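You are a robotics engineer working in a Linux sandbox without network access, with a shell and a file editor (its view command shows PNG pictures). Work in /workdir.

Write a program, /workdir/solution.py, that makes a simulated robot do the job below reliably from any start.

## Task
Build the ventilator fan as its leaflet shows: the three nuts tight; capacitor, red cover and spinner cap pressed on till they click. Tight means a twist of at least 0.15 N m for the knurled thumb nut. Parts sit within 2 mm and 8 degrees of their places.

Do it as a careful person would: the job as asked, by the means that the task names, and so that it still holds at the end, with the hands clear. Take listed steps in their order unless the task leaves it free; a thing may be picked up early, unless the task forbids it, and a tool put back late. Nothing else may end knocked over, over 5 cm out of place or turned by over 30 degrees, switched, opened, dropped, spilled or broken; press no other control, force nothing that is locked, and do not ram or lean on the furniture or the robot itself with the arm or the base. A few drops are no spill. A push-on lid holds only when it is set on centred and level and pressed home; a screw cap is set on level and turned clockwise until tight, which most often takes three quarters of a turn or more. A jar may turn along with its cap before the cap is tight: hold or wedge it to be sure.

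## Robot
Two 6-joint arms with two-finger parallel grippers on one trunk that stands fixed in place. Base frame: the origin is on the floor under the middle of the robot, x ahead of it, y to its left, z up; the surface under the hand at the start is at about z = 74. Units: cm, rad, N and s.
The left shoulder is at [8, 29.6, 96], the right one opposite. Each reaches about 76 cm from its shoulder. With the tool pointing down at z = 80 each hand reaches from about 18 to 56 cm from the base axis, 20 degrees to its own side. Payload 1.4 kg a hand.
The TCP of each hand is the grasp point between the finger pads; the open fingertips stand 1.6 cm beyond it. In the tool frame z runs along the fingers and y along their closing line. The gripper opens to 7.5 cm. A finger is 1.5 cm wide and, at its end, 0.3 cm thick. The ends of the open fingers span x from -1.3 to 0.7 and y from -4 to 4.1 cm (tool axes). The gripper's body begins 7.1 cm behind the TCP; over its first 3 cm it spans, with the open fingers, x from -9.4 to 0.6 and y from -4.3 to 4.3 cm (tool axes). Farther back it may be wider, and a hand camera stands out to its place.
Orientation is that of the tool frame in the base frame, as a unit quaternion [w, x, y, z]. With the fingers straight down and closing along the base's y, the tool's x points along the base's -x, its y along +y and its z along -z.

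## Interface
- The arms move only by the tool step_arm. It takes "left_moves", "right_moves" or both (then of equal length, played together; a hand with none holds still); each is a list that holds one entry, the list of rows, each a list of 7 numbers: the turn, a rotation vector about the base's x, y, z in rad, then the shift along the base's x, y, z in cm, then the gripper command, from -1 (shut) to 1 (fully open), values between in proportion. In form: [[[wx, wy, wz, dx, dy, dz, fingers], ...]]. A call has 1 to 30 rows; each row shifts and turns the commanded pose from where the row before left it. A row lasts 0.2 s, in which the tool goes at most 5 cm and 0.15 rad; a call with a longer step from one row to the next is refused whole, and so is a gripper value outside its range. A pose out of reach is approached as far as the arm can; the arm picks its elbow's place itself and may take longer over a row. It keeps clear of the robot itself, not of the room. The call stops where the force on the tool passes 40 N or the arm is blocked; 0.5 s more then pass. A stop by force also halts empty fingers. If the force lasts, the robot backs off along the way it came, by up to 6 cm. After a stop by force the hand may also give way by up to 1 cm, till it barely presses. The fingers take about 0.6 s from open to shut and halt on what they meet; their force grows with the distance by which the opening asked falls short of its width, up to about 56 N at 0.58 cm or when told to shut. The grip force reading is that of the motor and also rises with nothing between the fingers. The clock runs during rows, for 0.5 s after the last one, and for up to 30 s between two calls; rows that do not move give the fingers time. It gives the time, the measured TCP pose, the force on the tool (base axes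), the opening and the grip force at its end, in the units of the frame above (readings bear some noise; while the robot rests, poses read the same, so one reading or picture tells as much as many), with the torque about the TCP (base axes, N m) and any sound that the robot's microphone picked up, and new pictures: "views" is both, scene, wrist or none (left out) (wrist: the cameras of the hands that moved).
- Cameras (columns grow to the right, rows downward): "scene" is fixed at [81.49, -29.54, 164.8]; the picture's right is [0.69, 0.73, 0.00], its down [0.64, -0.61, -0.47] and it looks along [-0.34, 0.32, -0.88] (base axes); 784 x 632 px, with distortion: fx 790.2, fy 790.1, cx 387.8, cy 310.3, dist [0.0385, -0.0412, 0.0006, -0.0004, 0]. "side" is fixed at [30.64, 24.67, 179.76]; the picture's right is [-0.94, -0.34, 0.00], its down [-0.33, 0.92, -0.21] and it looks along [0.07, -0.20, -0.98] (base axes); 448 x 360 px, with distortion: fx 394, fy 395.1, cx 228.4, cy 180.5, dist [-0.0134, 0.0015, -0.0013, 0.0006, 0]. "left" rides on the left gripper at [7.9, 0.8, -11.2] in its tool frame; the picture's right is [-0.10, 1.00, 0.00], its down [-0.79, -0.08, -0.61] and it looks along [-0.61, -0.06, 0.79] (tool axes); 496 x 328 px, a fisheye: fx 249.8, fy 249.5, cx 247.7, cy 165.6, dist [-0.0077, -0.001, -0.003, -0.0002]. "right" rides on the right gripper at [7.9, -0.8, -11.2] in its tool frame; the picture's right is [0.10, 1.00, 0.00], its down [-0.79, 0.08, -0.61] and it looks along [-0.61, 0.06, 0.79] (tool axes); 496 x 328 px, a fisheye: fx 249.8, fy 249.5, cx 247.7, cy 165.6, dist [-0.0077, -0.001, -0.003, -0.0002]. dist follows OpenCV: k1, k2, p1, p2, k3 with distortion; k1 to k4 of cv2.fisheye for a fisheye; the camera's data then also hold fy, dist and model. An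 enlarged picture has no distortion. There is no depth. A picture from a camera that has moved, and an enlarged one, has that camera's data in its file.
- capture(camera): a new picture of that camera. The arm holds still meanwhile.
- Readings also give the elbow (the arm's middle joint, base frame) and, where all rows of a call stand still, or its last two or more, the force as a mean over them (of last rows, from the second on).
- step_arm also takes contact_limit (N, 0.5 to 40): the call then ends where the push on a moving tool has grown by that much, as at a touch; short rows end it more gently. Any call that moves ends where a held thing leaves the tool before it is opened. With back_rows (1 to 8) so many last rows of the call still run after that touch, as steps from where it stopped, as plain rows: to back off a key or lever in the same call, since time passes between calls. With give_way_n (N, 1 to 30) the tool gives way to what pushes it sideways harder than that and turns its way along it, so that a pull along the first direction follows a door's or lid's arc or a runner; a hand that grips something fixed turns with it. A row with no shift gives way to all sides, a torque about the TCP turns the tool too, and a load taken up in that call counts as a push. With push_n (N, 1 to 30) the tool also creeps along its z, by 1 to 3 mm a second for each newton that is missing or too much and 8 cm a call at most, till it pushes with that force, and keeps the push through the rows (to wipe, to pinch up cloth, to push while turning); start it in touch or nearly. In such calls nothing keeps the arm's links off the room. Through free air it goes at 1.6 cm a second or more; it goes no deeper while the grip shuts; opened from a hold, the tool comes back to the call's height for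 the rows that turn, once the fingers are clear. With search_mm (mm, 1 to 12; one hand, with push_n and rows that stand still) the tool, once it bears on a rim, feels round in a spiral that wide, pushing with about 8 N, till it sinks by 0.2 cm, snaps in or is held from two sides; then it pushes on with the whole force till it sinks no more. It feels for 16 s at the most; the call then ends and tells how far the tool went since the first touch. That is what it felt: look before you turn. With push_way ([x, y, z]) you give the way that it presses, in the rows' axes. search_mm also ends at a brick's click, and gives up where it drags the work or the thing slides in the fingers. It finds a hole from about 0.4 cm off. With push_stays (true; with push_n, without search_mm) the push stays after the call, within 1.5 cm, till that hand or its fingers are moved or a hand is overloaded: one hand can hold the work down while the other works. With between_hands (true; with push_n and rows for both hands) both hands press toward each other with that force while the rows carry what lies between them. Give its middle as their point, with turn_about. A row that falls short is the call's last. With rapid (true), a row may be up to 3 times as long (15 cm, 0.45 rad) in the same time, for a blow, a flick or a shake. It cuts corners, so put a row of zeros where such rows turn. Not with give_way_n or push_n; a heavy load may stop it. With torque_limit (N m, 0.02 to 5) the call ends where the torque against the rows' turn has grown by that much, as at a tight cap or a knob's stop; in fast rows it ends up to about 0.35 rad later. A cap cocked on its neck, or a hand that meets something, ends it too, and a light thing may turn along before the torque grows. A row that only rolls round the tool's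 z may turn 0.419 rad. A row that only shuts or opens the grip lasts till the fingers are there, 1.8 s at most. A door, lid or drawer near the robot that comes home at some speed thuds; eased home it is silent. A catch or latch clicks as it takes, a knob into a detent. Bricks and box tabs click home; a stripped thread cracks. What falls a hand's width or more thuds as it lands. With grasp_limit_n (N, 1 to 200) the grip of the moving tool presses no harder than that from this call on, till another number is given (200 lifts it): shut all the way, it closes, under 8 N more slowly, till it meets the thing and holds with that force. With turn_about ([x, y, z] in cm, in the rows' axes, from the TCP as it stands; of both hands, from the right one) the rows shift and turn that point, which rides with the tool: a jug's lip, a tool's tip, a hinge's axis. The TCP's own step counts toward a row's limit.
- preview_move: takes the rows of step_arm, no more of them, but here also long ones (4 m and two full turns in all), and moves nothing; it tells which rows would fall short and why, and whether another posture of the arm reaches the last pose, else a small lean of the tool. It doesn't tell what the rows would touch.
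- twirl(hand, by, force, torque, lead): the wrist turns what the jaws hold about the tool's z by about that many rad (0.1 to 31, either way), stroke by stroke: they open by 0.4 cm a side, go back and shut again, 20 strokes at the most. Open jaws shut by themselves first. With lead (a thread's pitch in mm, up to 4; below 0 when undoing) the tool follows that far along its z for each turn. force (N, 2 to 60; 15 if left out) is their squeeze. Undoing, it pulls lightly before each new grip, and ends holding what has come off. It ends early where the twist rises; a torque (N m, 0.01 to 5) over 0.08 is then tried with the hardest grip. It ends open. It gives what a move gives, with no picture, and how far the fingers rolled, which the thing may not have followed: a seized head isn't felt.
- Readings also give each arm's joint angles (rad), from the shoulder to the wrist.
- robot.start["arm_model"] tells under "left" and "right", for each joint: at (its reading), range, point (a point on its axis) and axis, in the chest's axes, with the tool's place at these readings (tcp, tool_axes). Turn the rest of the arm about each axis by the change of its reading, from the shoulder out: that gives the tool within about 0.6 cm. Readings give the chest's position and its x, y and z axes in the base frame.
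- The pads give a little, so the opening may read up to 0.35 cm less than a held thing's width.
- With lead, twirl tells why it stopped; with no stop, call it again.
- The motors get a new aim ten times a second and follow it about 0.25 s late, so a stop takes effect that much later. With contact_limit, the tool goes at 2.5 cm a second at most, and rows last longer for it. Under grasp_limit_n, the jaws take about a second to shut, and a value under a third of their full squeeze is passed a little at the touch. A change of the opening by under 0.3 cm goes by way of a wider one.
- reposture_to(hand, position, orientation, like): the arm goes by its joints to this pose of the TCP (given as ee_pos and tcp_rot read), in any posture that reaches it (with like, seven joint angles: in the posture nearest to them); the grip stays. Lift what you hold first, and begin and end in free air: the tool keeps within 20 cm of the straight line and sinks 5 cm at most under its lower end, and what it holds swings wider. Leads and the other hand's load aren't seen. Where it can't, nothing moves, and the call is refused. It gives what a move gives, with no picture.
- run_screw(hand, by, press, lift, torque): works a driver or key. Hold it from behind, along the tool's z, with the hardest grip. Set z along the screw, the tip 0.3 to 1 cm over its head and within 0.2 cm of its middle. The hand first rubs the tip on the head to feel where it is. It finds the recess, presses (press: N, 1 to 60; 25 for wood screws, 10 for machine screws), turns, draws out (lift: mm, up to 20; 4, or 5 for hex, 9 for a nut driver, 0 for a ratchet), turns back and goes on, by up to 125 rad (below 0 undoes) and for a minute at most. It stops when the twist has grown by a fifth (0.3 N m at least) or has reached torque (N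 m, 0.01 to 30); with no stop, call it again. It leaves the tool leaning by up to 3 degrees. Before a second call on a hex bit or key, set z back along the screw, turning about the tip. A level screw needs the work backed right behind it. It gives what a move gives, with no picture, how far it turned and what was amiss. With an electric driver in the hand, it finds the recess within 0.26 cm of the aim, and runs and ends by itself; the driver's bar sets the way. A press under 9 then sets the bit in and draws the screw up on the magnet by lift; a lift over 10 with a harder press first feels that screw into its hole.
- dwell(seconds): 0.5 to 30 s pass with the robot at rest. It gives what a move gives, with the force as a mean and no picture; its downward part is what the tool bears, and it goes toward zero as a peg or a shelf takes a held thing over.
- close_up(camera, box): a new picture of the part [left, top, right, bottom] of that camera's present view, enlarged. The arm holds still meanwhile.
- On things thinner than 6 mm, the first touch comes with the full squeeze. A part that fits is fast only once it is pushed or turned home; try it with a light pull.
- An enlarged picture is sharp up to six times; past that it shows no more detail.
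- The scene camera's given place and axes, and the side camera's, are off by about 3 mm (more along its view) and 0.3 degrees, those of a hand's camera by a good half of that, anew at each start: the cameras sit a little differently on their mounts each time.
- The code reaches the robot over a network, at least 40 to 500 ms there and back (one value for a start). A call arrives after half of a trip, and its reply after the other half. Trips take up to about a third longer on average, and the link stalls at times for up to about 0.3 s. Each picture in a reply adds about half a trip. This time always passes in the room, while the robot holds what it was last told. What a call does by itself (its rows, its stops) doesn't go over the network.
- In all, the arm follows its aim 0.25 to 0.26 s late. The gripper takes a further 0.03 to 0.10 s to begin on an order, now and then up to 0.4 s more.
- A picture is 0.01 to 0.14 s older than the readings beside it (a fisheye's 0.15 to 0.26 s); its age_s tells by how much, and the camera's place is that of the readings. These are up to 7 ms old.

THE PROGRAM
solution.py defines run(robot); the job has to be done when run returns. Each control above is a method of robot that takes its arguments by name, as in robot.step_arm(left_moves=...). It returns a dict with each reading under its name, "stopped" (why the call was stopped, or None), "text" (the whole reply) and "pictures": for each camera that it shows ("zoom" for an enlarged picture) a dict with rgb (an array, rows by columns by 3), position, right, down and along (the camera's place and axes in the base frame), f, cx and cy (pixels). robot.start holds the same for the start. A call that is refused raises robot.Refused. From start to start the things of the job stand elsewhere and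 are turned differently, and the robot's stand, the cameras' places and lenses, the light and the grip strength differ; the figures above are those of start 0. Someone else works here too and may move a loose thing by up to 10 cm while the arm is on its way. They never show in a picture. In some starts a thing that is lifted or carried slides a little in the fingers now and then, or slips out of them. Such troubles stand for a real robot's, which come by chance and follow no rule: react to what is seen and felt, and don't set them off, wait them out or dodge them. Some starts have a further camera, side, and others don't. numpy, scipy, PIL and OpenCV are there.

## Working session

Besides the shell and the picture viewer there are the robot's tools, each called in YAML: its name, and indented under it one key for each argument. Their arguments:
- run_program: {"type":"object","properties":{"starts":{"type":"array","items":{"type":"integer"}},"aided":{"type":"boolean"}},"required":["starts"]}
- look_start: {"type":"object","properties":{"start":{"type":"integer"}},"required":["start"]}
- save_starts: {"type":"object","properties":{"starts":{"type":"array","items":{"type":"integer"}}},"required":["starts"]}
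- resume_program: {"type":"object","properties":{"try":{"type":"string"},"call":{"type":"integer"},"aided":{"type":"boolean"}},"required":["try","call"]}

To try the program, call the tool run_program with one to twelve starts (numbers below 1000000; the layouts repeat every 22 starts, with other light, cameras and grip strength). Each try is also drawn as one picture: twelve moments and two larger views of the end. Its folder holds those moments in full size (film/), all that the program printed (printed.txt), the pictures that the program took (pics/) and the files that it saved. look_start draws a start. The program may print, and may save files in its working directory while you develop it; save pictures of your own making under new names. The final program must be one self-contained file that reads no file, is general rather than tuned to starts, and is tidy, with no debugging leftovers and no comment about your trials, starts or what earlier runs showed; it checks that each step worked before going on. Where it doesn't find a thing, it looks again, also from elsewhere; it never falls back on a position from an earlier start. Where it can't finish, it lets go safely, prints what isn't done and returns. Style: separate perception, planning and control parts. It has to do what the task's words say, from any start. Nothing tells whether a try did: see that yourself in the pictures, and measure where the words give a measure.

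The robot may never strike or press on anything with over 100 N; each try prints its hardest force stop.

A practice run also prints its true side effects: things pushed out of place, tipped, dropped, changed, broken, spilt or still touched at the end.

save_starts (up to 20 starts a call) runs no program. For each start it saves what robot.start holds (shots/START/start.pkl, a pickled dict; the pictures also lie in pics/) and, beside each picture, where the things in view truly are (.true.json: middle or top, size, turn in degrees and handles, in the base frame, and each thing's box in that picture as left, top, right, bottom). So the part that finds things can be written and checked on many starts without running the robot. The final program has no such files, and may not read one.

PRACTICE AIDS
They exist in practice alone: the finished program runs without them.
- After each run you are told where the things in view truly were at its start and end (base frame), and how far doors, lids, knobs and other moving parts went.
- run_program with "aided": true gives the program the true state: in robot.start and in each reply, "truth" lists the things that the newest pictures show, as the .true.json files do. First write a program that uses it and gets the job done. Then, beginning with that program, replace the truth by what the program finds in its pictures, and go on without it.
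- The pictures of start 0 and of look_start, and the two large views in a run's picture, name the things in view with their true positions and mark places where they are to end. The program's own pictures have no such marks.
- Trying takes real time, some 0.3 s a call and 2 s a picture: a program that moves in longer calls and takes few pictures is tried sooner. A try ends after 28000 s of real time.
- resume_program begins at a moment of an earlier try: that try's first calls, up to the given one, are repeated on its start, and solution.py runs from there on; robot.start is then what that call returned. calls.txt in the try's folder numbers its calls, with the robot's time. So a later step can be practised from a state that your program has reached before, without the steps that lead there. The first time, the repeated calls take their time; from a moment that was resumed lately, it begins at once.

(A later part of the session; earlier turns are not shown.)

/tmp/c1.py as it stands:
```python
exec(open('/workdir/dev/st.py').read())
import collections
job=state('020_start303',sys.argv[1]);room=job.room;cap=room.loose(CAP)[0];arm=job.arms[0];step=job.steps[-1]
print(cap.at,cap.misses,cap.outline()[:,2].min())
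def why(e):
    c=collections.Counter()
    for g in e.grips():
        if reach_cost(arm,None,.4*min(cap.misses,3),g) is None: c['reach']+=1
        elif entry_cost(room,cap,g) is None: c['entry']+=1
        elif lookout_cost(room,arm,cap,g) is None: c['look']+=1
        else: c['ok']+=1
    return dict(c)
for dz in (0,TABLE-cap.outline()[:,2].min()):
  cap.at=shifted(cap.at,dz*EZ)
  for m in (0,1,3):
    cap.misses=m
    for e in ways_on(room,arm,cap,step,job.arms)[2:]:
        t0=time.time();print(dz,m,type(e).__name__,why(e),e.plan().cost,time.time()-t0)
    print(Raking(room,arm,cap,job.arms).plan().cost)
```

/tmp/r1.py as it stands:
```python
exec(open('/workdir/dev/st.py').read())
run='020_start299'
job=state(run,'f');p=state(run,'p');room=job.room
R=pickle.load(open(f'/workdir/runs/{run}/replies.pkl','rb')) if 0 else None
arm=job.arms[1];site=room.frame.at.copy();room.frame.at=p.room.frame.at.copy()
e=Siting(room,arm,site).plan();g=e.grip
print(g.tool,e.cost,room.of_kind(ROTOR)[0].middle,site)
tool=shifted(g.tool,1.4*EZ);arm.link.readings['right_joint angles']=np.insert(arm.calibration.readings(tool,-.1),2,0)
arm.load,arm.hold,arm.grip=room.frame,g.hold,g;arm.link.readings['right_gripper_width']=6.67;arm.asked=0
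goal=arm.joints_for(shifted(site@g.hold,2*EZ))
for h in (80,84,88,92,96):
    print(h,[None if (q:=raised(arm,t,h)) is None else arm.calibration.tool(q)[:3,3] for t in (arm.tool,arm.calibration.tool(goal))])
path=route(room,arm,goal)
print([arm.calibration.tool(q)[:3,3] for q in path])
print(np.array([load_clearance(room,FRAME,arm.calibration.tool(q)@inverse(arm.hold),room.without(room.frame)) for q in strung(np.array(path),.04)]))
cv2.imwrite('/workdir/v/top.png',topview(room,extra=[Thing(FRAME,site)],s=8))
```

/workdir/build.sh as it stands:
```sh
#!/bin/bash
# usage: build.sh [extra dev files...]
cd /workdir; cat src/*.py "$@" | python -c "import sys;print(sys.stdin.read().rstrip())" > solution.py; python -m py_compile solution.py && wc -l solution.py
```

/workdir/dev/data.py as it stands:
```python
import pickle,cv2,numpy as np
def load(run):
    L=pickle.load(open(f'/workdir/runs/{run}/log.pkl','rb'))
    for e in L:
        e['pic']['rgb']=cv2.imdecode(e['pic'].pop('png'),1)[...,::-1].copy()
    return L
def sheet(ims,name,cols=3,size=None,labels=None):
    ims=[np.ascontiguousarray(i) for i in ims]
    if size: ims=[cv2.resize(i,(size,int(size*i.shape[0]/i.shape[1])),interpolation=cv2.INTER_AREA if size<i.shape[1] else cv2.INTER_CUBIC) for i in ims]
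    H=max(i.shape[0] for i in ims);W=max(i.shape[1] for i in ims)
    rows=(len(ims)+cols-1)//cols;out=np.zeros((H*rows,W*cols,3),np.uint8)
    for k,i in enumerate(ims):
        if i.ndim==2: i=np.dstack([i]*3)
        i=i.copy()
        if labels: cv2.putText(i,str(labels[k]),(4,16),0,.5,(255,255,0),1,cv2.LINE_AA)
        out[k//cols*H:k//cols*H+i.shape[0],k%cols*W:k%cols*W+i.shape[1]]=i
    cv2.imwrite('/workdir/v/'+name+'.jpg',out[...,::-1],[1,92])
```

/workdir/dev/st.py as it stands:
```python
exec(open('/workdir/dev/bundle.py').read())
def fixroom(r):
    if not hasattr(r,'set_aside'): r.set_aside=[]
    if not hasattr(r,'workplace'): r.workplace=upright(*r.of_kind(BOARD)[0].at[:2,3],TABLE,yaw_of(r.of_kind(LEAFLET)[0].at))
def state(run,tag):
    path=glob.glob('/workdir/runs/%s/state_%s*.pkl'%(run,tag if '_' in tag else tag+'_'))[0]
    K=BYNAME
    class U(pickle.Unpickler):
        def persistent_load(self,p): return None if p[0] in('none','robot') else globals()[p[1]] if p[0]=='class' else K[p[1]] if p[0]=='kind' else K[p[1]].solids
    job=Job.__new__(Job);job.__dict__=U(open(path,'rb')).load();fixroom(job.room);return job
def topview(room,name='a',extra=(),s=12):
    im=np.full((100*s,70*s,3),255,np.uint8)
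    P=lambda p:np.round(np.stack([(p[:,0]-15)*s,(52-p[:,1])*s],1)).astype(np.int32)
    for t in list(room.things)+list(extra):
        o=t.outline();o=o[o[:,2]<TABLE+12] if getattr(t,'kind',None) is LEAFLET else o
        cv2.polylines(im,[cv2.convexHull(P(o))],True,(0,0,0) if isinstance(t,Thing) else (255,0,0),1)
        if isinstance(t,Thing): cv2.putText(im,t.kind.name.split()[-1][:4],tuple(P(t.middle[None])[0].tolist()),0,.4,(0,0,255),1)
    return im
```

```bash
cd /workdir && export OPENBLAS_NUM_THREADS=1 && cat dev/lib.py | head -20; grep -n "def strung" -A10 src/*.py; ls dev/found*.pkl | tr '\n' ' '; (python /tmp/r1.py > /tmp/o1.txt 2>&1 &) ; python /tmp/c1.py r_1030; cat /tmp/o1.txt
```

```text
import glob,sys
sys.path.insert(0,'/workdir/dev')
for _f in sorted(glob.glob('/workdir/src/*.py')): exec(compile(open(_f).read(),_f,'exec'))
from data import *
import json,time,os
np.set_printoptions(precision=2,suppress=True,linewidth=170,legacy='1.25')
KINDS={'frame':FRAME,'tube':TUBE,'bearing':BEARING,'stator':STATOR,'rotor':ROTOR,'spacer':SPACER,'shield':SHIELD,'collar':COLLAR,'propeller':PROPELLER,'carrier':FUSE,'nut':NUT}
def true_things(tr):
    return [Thing(KINDS[t['name'].split()[-1]],upright(*t['centre'][:2],t['foot_top_z'][0],np.radians(t['yaw']))) for t in tr if t['name'].split()[-1] in KINDS]
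def shot(st): return json.load(open(f'/workdir/shots/{st%22}/pics/000_scene.true.json'))['things']
def draw(view,bodies,others=(),crop=True,up=2):
    im=cv2.resize(view.rgb,None,fx=up,fy=up,interpolation=cv2.INTER_CUBIC) if up!=1 else view.rgb.copy();allp=[]
    for b in bodies:
        e=Edges(view,b,others);_,px,_=e.in_picture(b.at);allp.append(px)
        for p,w in zip(px,e.weights): cv2.circle(im,tuple(np.round(((p+.5)*up-.5)*16).astype(int).tolist()),12,(0,255,0) if w>.6 else (255,0,255),-1,cv2.LINE_AA,4)
    px=np.vstack(allp) if allp else []
    if crop and len(px):
        c=(px.min(0)+px.max(0))/2*up;h=((px.max(0)-px.min(0)).max()/2+15)*up
        im=cv2.getRectSubPix(im,(int(2*h),int(2*h)),tuple(c))
    return im
src/b_solids.py:5:def strung(corners, spacing):
src/b_solids.py-6-    """Points along the line through some corners."""
src/b_solids.py-7-    return np.vstack([np.linspace(a, b, 1 + int(norm(b - a) / spacing), endpoint=False)
src/b_solids.py-8-                      for a, b in itertools.pairwise(corners)])
src/b_solids.py-9-
src/b_solids.py-10-
src/b_solids.py-11-class Lathe:
src/b_solids.py-12-    """A solid of revolution about a vertical axis. The profile (r, z) runs anticlockwise."""
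src/b_solids.py-13-
src/b_solids.py-14-    def __init__(self, profile, colour, x=0.0, y=0.0, smooth=(), blind=(), weight=1.0):
src/b_solids.py-15-        self.profile = np.array(profile, float)
dev/found0.pkl dev/found1.pkl dev/found10.pkl dev/found11.pkl dev/found12.pkl dev/found13.pkl dev/found1381.pkl dev/found1385.pkl dev/found14.pkl dev/found15.pkl dev/found16.pkl dev/found17.pkl dev/found18.pkl dev/found19.pkl dev/found2.pkl dev/found220.pkl dev/found221.pkl dev/found222.pkl dev/found223.pkl dev/found224.pkl dev/found225.pkl dev/found230.pkl dev/found231.pkl dev/found232.pkl dev/found233.pkl dev/found234.pkl dev/found239.pkl dev/found279.pkl dev/found281.pkl dev/found282.pkl dev/found284.pkl dev/found285.pkl dev/found289.pkl dev/found3.pkl dev/found4.pkl dev/found5.pkl dev/found6.pkl dev/found7.pkl dev/found8.pkl dev/found9.pkl [[ 1.    0.    0.01 67.36]
 [ 0.   -1.    0.02 25.64]
 [ 0.01 -0.02 -1.   75.69]
 [ 0.    0.    0.    1.  ]] 2 73.66631907541904
0 0 Tipping {'reach': 618, 'entry': 16, 'ok': 50} 4.43944449117309 5.719143629074097
0 0 Moving {'reach': 618, 'entry': 16, 'ok': 50} 2.115328871174116 11.669588565826416
inf
0 1 Tipping {'reach': 620, 'entry': 26, 'ok': 38} 5.43944449117309 5.802740812301636
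0 1 Moving {'reach': 620, 'entry': 26, 'ok': 38} 3.115328871174116 12.633827686309814
inf
0 3 Tipping {'reach': 628, 'ok': 21, 'entry': 35} 7.4733181327811495 4.360371112823486
0 3 Moving {'reach': 628, 'ok': 21, 'entry': 35} 5.299836943015556 12.850342750549316
inf
0.33368092458096044 0 Tipping {'reach': 621, 'entry': 17, 'ok': 46} 4.650076711207955 7.344037771224976
0.33368092458096044 0 Moving {'reach': 621, 'entry': 17, 'ok': 46} 2.136328261546039 13.563711881637573
3.5008598326736573
0.33368092458096044 1 Tipping {'reach': 623, 'ok': 40, 'entry': 21} 5.657543711207955 6.4290008544921875
0.33368092458096044 1 Moving {'reach': 623, 'ok': 40, 'entry': 21} 3.136328261546039 13.08729863166809
3.5008598326736573
0.33368092458096044 3 Tipping {'reach': 628, 'ok': 23, 'entry': 33} 7.715481925519759 4.753758668899536
0.33368092458096044 3 Moving {'reach': 628, 'ok': 23, 'entry': 33} 5.136328261546039 12.474151849746704
3.5008598326736573
[[-0.62 -0.77  0.11 50.02]
 [-0.76  0.63  0.14 -6.8 ]
 [-0.17  0.   -0.98 76.96]
 [ 0.    0.    0.    1.  ]] 0.43183069136076385 [38.14 -6.54 79.01] [[ 0.35  0.94  0.   31.  ]
 [-0.94  0.35  0.    4.  ]
 [ 0.    0.    1.   74.  ]
 [ 0.    0.    0.    1.  ]]
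80 [array([50.01, -6.8 , 80.  ]), array([30.95,  3.88, 79.99])]
84 [array([50.01, -6.8 , 84.  ]), array([30.95,  3.88, 84.  ])]
88 [array([49.13, -7.27, 88.  ]), array([30.96,  3.89, 88.  ])]
92 [array([47.36, -8.2 , 92.  ]), array([30.96,  3.89, 92.  ])]
96 [array([44.71, -9.6 , 96.  ]), array([30.96,  3.89, 96.  ])]
[array([50.02, -6.8 , 78.35]), array([50.01, -6.8 , 84.  ]), array([49.13, -7.27, 88.  ]), array([47.36, -8.2 , 92.  ]), array([47.36, -8.2 , 92.  ]), array([30.96,  3.89, 92.  ]), array([30.96,  3.89, 92.  ]), array([30.96,  3.89, 88.  ]), array([30.95,  3.88, 84.  ]), array([30.96,  3.89, 78.97])]
[1.38 2.   2.   2.   2.   2.   2.   2.   2.   2.   2.   2.   2.   2.   2.   2.   2.   2.   2.   2.   2.   2.   2.   2.   2.   2.   2.   2.   2.   2.   2.   2.   2.
 2.   2.   2.   2.   2.   2.   2.   2.   2.   2.   2.   2.   2.   2.   2.   1.56 1.45 1.46]
```

```bash
cd /workdir && export OPENBLAS_NUM_THREADS=1 && (python dev/mock.py 284 285 279 3 13 17 > /tmp/m1.txt 2>&1 &); python dev/mock.py 282 289 1381 11 21 > /tmp/m2.txt 2>&1; sleep 30; cat /tmp/m1.txt /tmp/m2.txt
```

```text
284 t1359 calls 578 pics 190 cpu 35  SITE:fraL[33.  4.] UP:capR24 capR UP:carL15 carL covL tubL tubL UP:tubL39 tubL beaL staR rotL spaL UP:beaL55(3.8) beaL shiR nutL [41] nutL [42] UP:nutL25 nutL [41] colL UP:proR20 proR capL 
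285 t1402 calls 608 pics 199 cpu 41  SITE:fraR[35.  0.] UP:capR25 capR UP:carL34 carL covR tubR tubR UP:tubR29 tubR beaR staR rotR55 spaR UP:beaR45 beaR shiR nutR [50] UP:nutR50 nutR [42] UP:nutR34 nutR [41] UP:colR19 colR proR UP:capR35 capR 
279 t1423 calls 607 pics 196 cpu 65  UP:nutR SITE:fraR[33. -4.] UP:capL44 capL MOVE:carL14(7.8) UP:carR34 carR covR tubR tubL UP:tubL19 tubL beaL staR rotL spaR beaL UP:shiR25 shiR nutR [42] nutL [41] UP:nutL40 nutL [43] colL UP:proR40 proR capL 
3 t1580 calls 685 pics 217 cpu 56  UP:nutR SITE:fraR[33.  0.] MOVE:capL UP:capL55 capL carL covR tubL UP:tubR19 tubR UP:tubL34 tubL beaL staR MOVE:rotL9 rotL54 UP:spaR19 spaR beaL UP:shiR20 shiR nutL [41] nutR [41] UP:nutL39 nutL [43] UP:colR49 colR UP:proR40 proR MOVE:capR22 UP:capR35 capR ['LIMIT capacitor [-0.12  1.12  1.03  1.58  1.64 -0.1 ]', 'LIMIT capacitor [-0.12  1.13  0.97  1.62  1.64 -0.1 ]', 'LIMIT capacitor [-0.12  1.09  1.03  1.6   1.64 -0.1 ]', 'LIMIT capacitor [-0.12  1.    1.15  1.57  1.64 -0.1 ]']
282 t1433 calls 625 pics 202 cpu 42  SITE:fraR[33. -4.] UP:capR25 capR carL UP:covR34 covR UP:tubR30 tubR UP:tubR54 tubR MOVE:tubL UP:tubL54 tubL beaR staR rotL spaR beaR shiR nutL [41] nutL [41] UP:nutL20 nutL [43] UP:colL29 colL UP:proR40 proR capL ['LIMIT tube [-0.12  1.2   0.95  1.58  1.64 -0.1 ]', 'LIMIT tube [-0.12  1.21  0.89  1.62  1.64 -0.1 ]', 'LIMIT tube [-0.12  1.18  0.91  1.63  1.64 -0.1 ]', 'LIMIT tube [-0.12  1.14  0.96  1.58  1.63 -0.1 ]']
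289 t1510 calls 653 pics 206 cpu 48  UP:nutR SITE:fraR[33.  0.] MOVE:capL UP:capL55 capL carL covR tubL UP:tubR25 tubR beaL staR MOVE:rotL9 rotL54 UP:spaR24 spaR beaL UP:shiR19 shiR nutL [41] nutR [41] UP:nutL44 nutL [43] UP:colR49 colR UP:proR40 proR MOVE:capL10 UP:capL54 capL ['LIMIT spinner cap [-0.05  1.23  0.91  1.58  1.6  -0.05]', 'LIMIT spinner cap [-0.05  1.19  0.97  1.57  1.6  -0.05]']
1381 t1179 calls 516 pics 174 cpu 39  UP:tubR SITE:fraR[33.  0.] capL UP:carL15 carL covR tubR tubL tubL beaL(3.9) staR rotL15 spaL shiR nutR [42] nutL [41] UP:colL29 colL UP:proR40 proR TIP:capL55 MOVE:capL UP:capL55 capL ['LIMIT spinner cap [-0.02  1.22  0.95  1.56  1.63 -0.09]', 'LIMIT spinner cap [-0.02  1.23  0.9   1.6   1.63 -0.09]', 'LIMIT spinner cap [-0.02  1.19  0.95  1.58  1.63 -0.09]', 'LIMIT spinner cap [-0.08  1.23  0.91  1.59  1.57  0.  ]']
11 t1364 calls 581 pics 189 cpu 42  UP:beaR SITE:fraR[33. -4.] capL MOVE:carL44(4.4) UP:carR34 carR covR tubL tubL UP:tubL29 tubL beaR staR rotL spaR beaL shiR nutL [41] nutL [41] UP:nutL39 nutL [43] colL UP:proR40 proR capL 
21 Traceback (most recent call last):
  File "/workdir/dev/mock.py", line 75, in <module>
    try: simulate(int(k),0)
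         ~~~~~~~~^^^^^^^^^^
  File "/workdir/dev/mock.py", line 63, in simulate
    have=[t.kind for t in layout(k)];skip=[]
                          ~~~~~~^^^
  File "/workdir/dev/mock.py", line 31, in layout
    return T
           ^
UnboundLocalError: cannot access local variable 'T' where it is not associated with a value
```

```bash
cd /workdir && cat src/c_robot.py; cat /tmp/m1.txt | tail -2
```

```text
# ======================================================================================
# Models: the arms and their grippers
# ======================================================================================

SIDES = {"left": 1.0, "right": -1.0}
LOWEST = np.array([-2.583, -1.535, 0.3, -1.535, 0.035, -2.059])
HIGHEST = np.array([3.019, 2.059, 3.054, 1.535, 3.106, 2.059])
UPPER_ARM, FOREARM, WRIST, HAND = 26.4, np.array([24.5, 0, 6.0]), 7.4, np.array([4.4, 0, 16.63])
DOWN = np.diag([-1.0, 1, -1])
FINGERTIP, WIDEST = 1.6, 7.5


def tool_turn(heading, tilt=0.0):
    """Fingers that close level and lean from straight down toward a heading."""
    return rot([0, 0, heading]) @ rot([0, -tilt, 0]) @ DOWN


class Linkage:
    """The six joints of one arm."""

    def __init__(self, side, chest):
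        self.sign = SIDES[side]
        self.base = np.array(chest) + [6, 30 * self.sign, 0]

    def chain(self, q):
        """The tool's pose, and a point on each joint's axis."""
        swivel = rot([0, 0, -self.sign * q[0]])
        shoulder = self.base + 2 * swivel[:, 0]
        elbow = shoulder + swivel @ [UPPER_ARM * np.sin(q[1]), 0, UPPER_ARM * np.cos(q[1])]
        wrist = elbow + swivel @ rot([0, q[1] + q[2] - np.pi / 2, 0]) @ FOREARM
        turn = swivel @ rot([0, q[1] + q[2] + q[3] - np.pi, 0])
        knuckle = wrist - WRIST * turn[:, 2]
        turn = turn @ rot([self.sign * (q[4] - np.pi / 2), 0, 0]) @ rot([0, 0, self.sign * q[5]]) @ DOWN
        return pose(turn, knuckle + turn @ HAND), np.array([self.base, shoulder, elbow, wrist, knuckle])

    def tool(self, q):
        return self.chain(q)[0]

    def joints(self, tool):
        """The joint angles for a pose of the tool, whatever their limits; None if it is too far."""
        x, y, z = tool[:3, 3] - tool[:3, :3] @ HAND - self.base
        swivel = np.arctan2(y, x)
        turn = rot([0, 0, -swivel]) @ tool[:3, :3] @ DOWN
        pitch, roll = np.arctan2(turn[0, 2], turn[2, 2]), np.arctan2(turn[1, 0], turn[1, 1])
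        lean = -np.arcsin(np.clip(turn[1, 2], -1, 1))
        out, up, lower = np.hypot(x, y) - 2 + WRIST * np.sin(pitch), z + WRIST * np.cos(pitch), norm(FOREARM)
        cosine = (out ** 2 + up ** 2 - UPPER_ARM ** 2 - lower ** 2) / (2 * UPPER_ARM * lower)
        if abs(cosine) > 1:
            return None
        bend = np.arccos(cosine)
        shoulder = np.arctan2(out, up) - np.arctan2(lower * np.sin(bend), UPPER_ARM + lower * cosine)
        elbow = bend + np.arctan2(FOREARM[2], FOREARM[0])
        return np.array([-self.sign * swivel, shoulder, elbow, pitch - shoulder - elbow + np.pi,
                         np.pi / 2 + self.sign * lean, self.sign * roll])

    def loads(self, q):
        """Roughly the torques of the arm's own weight on its three level joints, in N m."""
        tool, points = self.chain(q)
        out = unit(points[1] - points[0])
        masses = np.array([points[2], points[3], (points[4] + tool[:3, 3]) / 2]) @ out
        return np.array([0.1 * (masses[k:] - points[k + 1] @ out).sum() for k in range(3)])


def limit_margin(q):
    return min((q - LOWEST).min(), (HIGHEST - q).min())


FINGER_SECTIONS = [(FINGERTIP, -0.55, 0.22), (-1.1, -3.2, 0.65), (-3.9, -6.0, 2.1), (-5.0, -9.4, 2.8),
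                   (-6.6, -9.4, 2.8)]
PALM = [Box((10.2, 9.2, 2.4), (-4.5, 0, -7.8), weight=0), Box((7, 6, 14), (-5, 0, -16), weight=0)]
CAMERA_MOUNT = [Box((10, 2, 1.2), (3.5, 0, -12.2), weight=0),
                Hull([(x, y, z) for x, z in ((8.9, -10.4), (6.9, -12), (10.4, -12.4), (8.4, -13.9)) for y in (-2, 2)])]


@functools.cache
def finger_solids(tenths):
    """Both fingers at an opening in mm; each section gives z, the least x and the thickness."""
    return [Hull([(x, side * (tenths / 20 + y), z) for z, least, thickness in pair
                  for x in (least, 0.6) for y in (0, thickness)])
            for pair in itertools.pairwise(FINGER_SECTIONS) for side in (-1, 1)]


def gripper_body(tool, opening):
    return Body(finger_solids(round(10 * opening)) + PALM, tool)


279 t1423 calls 607 pics 196 cpu 65  UP:nutR SITE:fraR[33. -4.] UP:capL44 capL MOVE:carL14(7.8) UP:carR34 carR covR tubR tubL UP:tubL19 tubL beaL staR rotL spaR beaL UP:shiR25 shiR nutR [42] nutL [41] UP:nutL40 nutL [43] colL UP:proR40 proR capL 
3 t1580 calls 685 pics 217 cpu 56  UP:nutR SITE:fraR[33.  0.] MOVE:capL UP:capL55 capL carL covR tubL UP:tubR19 tubR UP:tubL34 tubL beaL staR MOVE:rotL9 rotL54 UP:spaR19 spaR beaL UP:shiR20 shiR nutL [41] nutR [41] UP:nutL39 nutL [43] UP:colR49 colR UP:proR40 proR MOVE:capR22 UP:capR35 capR ['LIMIT capacitor [-0.12  1.12  1.03  1.58  1.64 -0.1 ]', 'LIMIT capacitor [-0.12  1.13  0.97  1.62  1.64 -0.1 ]', 'LIMIT capacitor [-0.12  1.09  1.03  1.6   1.64 -0.1 ]', 'LIMIT capacitor [-0.12  1.    1.15  1.57  1.64 -0.1 ]']
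```

```bash
cd /workdir && grep -c "out of reach" runs/020_*/trace.txt; grep -h -B3 -A2 "out of reach" runs/020_*/trace.txt | cut -c1-260 | head -60; sleep 20; cat /tmp/m1.txt | tail -2
```

```text
runs/020_start287/trace.txt:0
runs/020_start288/trace.txt:0
runs/020_start289/trace.txt:1
runs/020_start296/trace.txt:0
runs/020_start297/trace.txt:0
runs/020_start298/trace.txt:0
runs/020_start299/trace.txt:0
runs/020_start301/trace.txt:1
runs/020_start303/trace.txt:0
runs/020_start304/trace.txt:3
runs/020_start306/trace.txt:0
runs/020_start307/trace.txt:0
158 316   fit frame s0.45 sh0.84 d [-0.   -0.02  0.01] [ 0.3 -0.  -3.9] chi1
160 320   close_in 2 [-0.06  0.11 -0.  ] 0.7
161 321   let_go R
162 323    !! step_arm None right hand out of reach, approached as far as the arm can: row 1 (row 1: the arm can't take that pose from this posture; short by 0.0 cm and 0.052 rad)
164 324   fit frame s0.49 sh0.94 d [-0.11 -0.09  0.12] [0.1 0.1 0.1] chi2
164 324 fit
--
354 540   fit tube s0.50 sh0.78 d [-0.07  0.02 -0.  ] [ 0.2  0.9 -0. ] chi0
357 544   close_in 3 [-0.06 -0.03  0.08] 0.1
358 546   let_go L
360 549    !! step_arm None left hand out of reach, approached as far as the arm can: row 5 (row 5: joint 4 at its end (1 is at the shoulder); short by 0.9 cm and 0.0 rad)
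361 549   fit tube s0.31 sh1.00 d [-0.09 -0.11  0.01] [0.5 0.2 0. ] chi1
361 549  take Fitting L tube[37.9 35.4 74. ] cost 0.7 tilt0 w1.2 o2.8
--
441 712   fit tube s0.52 sh0.79 d [ 0.04 -0.01  0.01] [-0.1 -0.6 -0. ] chi0
444 716   close_in 3 [-0.29 -0.09  0.03] 0.1
445 718   let_go L
447 720    !! step_arm None left hand out of reach, approached as far as the arm can: row 3 (row 3: joint 4 at its end (1 is at the shoulder); short by 0.5 cm and 0.0 rad)
448 722    !! step_arm None left hand out of reach, approached as far as the arm can: row 1 (row 1: joint 4 at its end (1 is at the shoulder); short by 0.7 cm and 0.0 rad)
449 722    !! step_arm None left hand out of reach, approached as far as the arm can: row 1 (row 1: joint 4 at its end (1 is at the shoulder); short by 0.7 cm and 0.0 rad)
450 722   fit tube s0.49 sh1.00 d [0.09 0.04 0.09] [ 0.5  0.5 -0. ] chi1
450 722  take Fitting L tube[36.6 34.  74. ] cost 0.4 tilt0 w1.2 o2.8
279 t1423 calls 607 pics 196 cpu 65  UP:nutR SITE:fraR[33. -4.] UP:capL44 capL MOVE:carL14(7.8) UP:carR34 carR covR tubR tubL UP:tubL19 tubL beaL staR rotL spaR beaL UP:shiR25 shiR nutR [42] nutL [41] UP:nutL40 nutL [43] colL UP:proR40 proR capL 
3 t1580 calls 685 pics 217 cpu 56  UP:nutR SITE:fraR[33.  0.] MOVE:capL UP:capL55 capL carL covR tubL UP:tubR19 tubR UP:tubL34 tubL beaL staR MOVE:rotL9 rotL54 UP:spaR19 spaR beaL UP:shiR20 shiR nutL [41] nutR [41] UP:nutL39 nutL [43] UP:colR49 colR UP:proR40 proR MOVE:capR22 UP:capR35 capR ['LIMIT capacitor [-0.12  1.12  1.03  1.58  1.64 -0.1 ]', 'LIMIT capacitor [-0.12  1.13  0.97  1.62  1.64 -0.1 ]', 'LIMIT capacitor [-0.12  1.09  1.03  1.6   1.64 -0.1 ]', 'LIMIT capacitor [-0.12  1.    1.15  1.57  1.64 -0.1 ]']
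```

```bash
cd /workdir && ps aux | grep mock | head -3; cat /tmp/m1.txt | cut -c1-400 | tail -n +5
```

```text
agent    14125  0.0  0.0   4320  2628 ?        S    08:25   0:00 grep mock
```

```bash
cd /workdir && pkill -f mock.py; ./build.sh dev/trace.py && python -c "import ast;ast.parse(open('solution.py').read())" && cp -r src src_v7
```

```text
3126 solution.py
```

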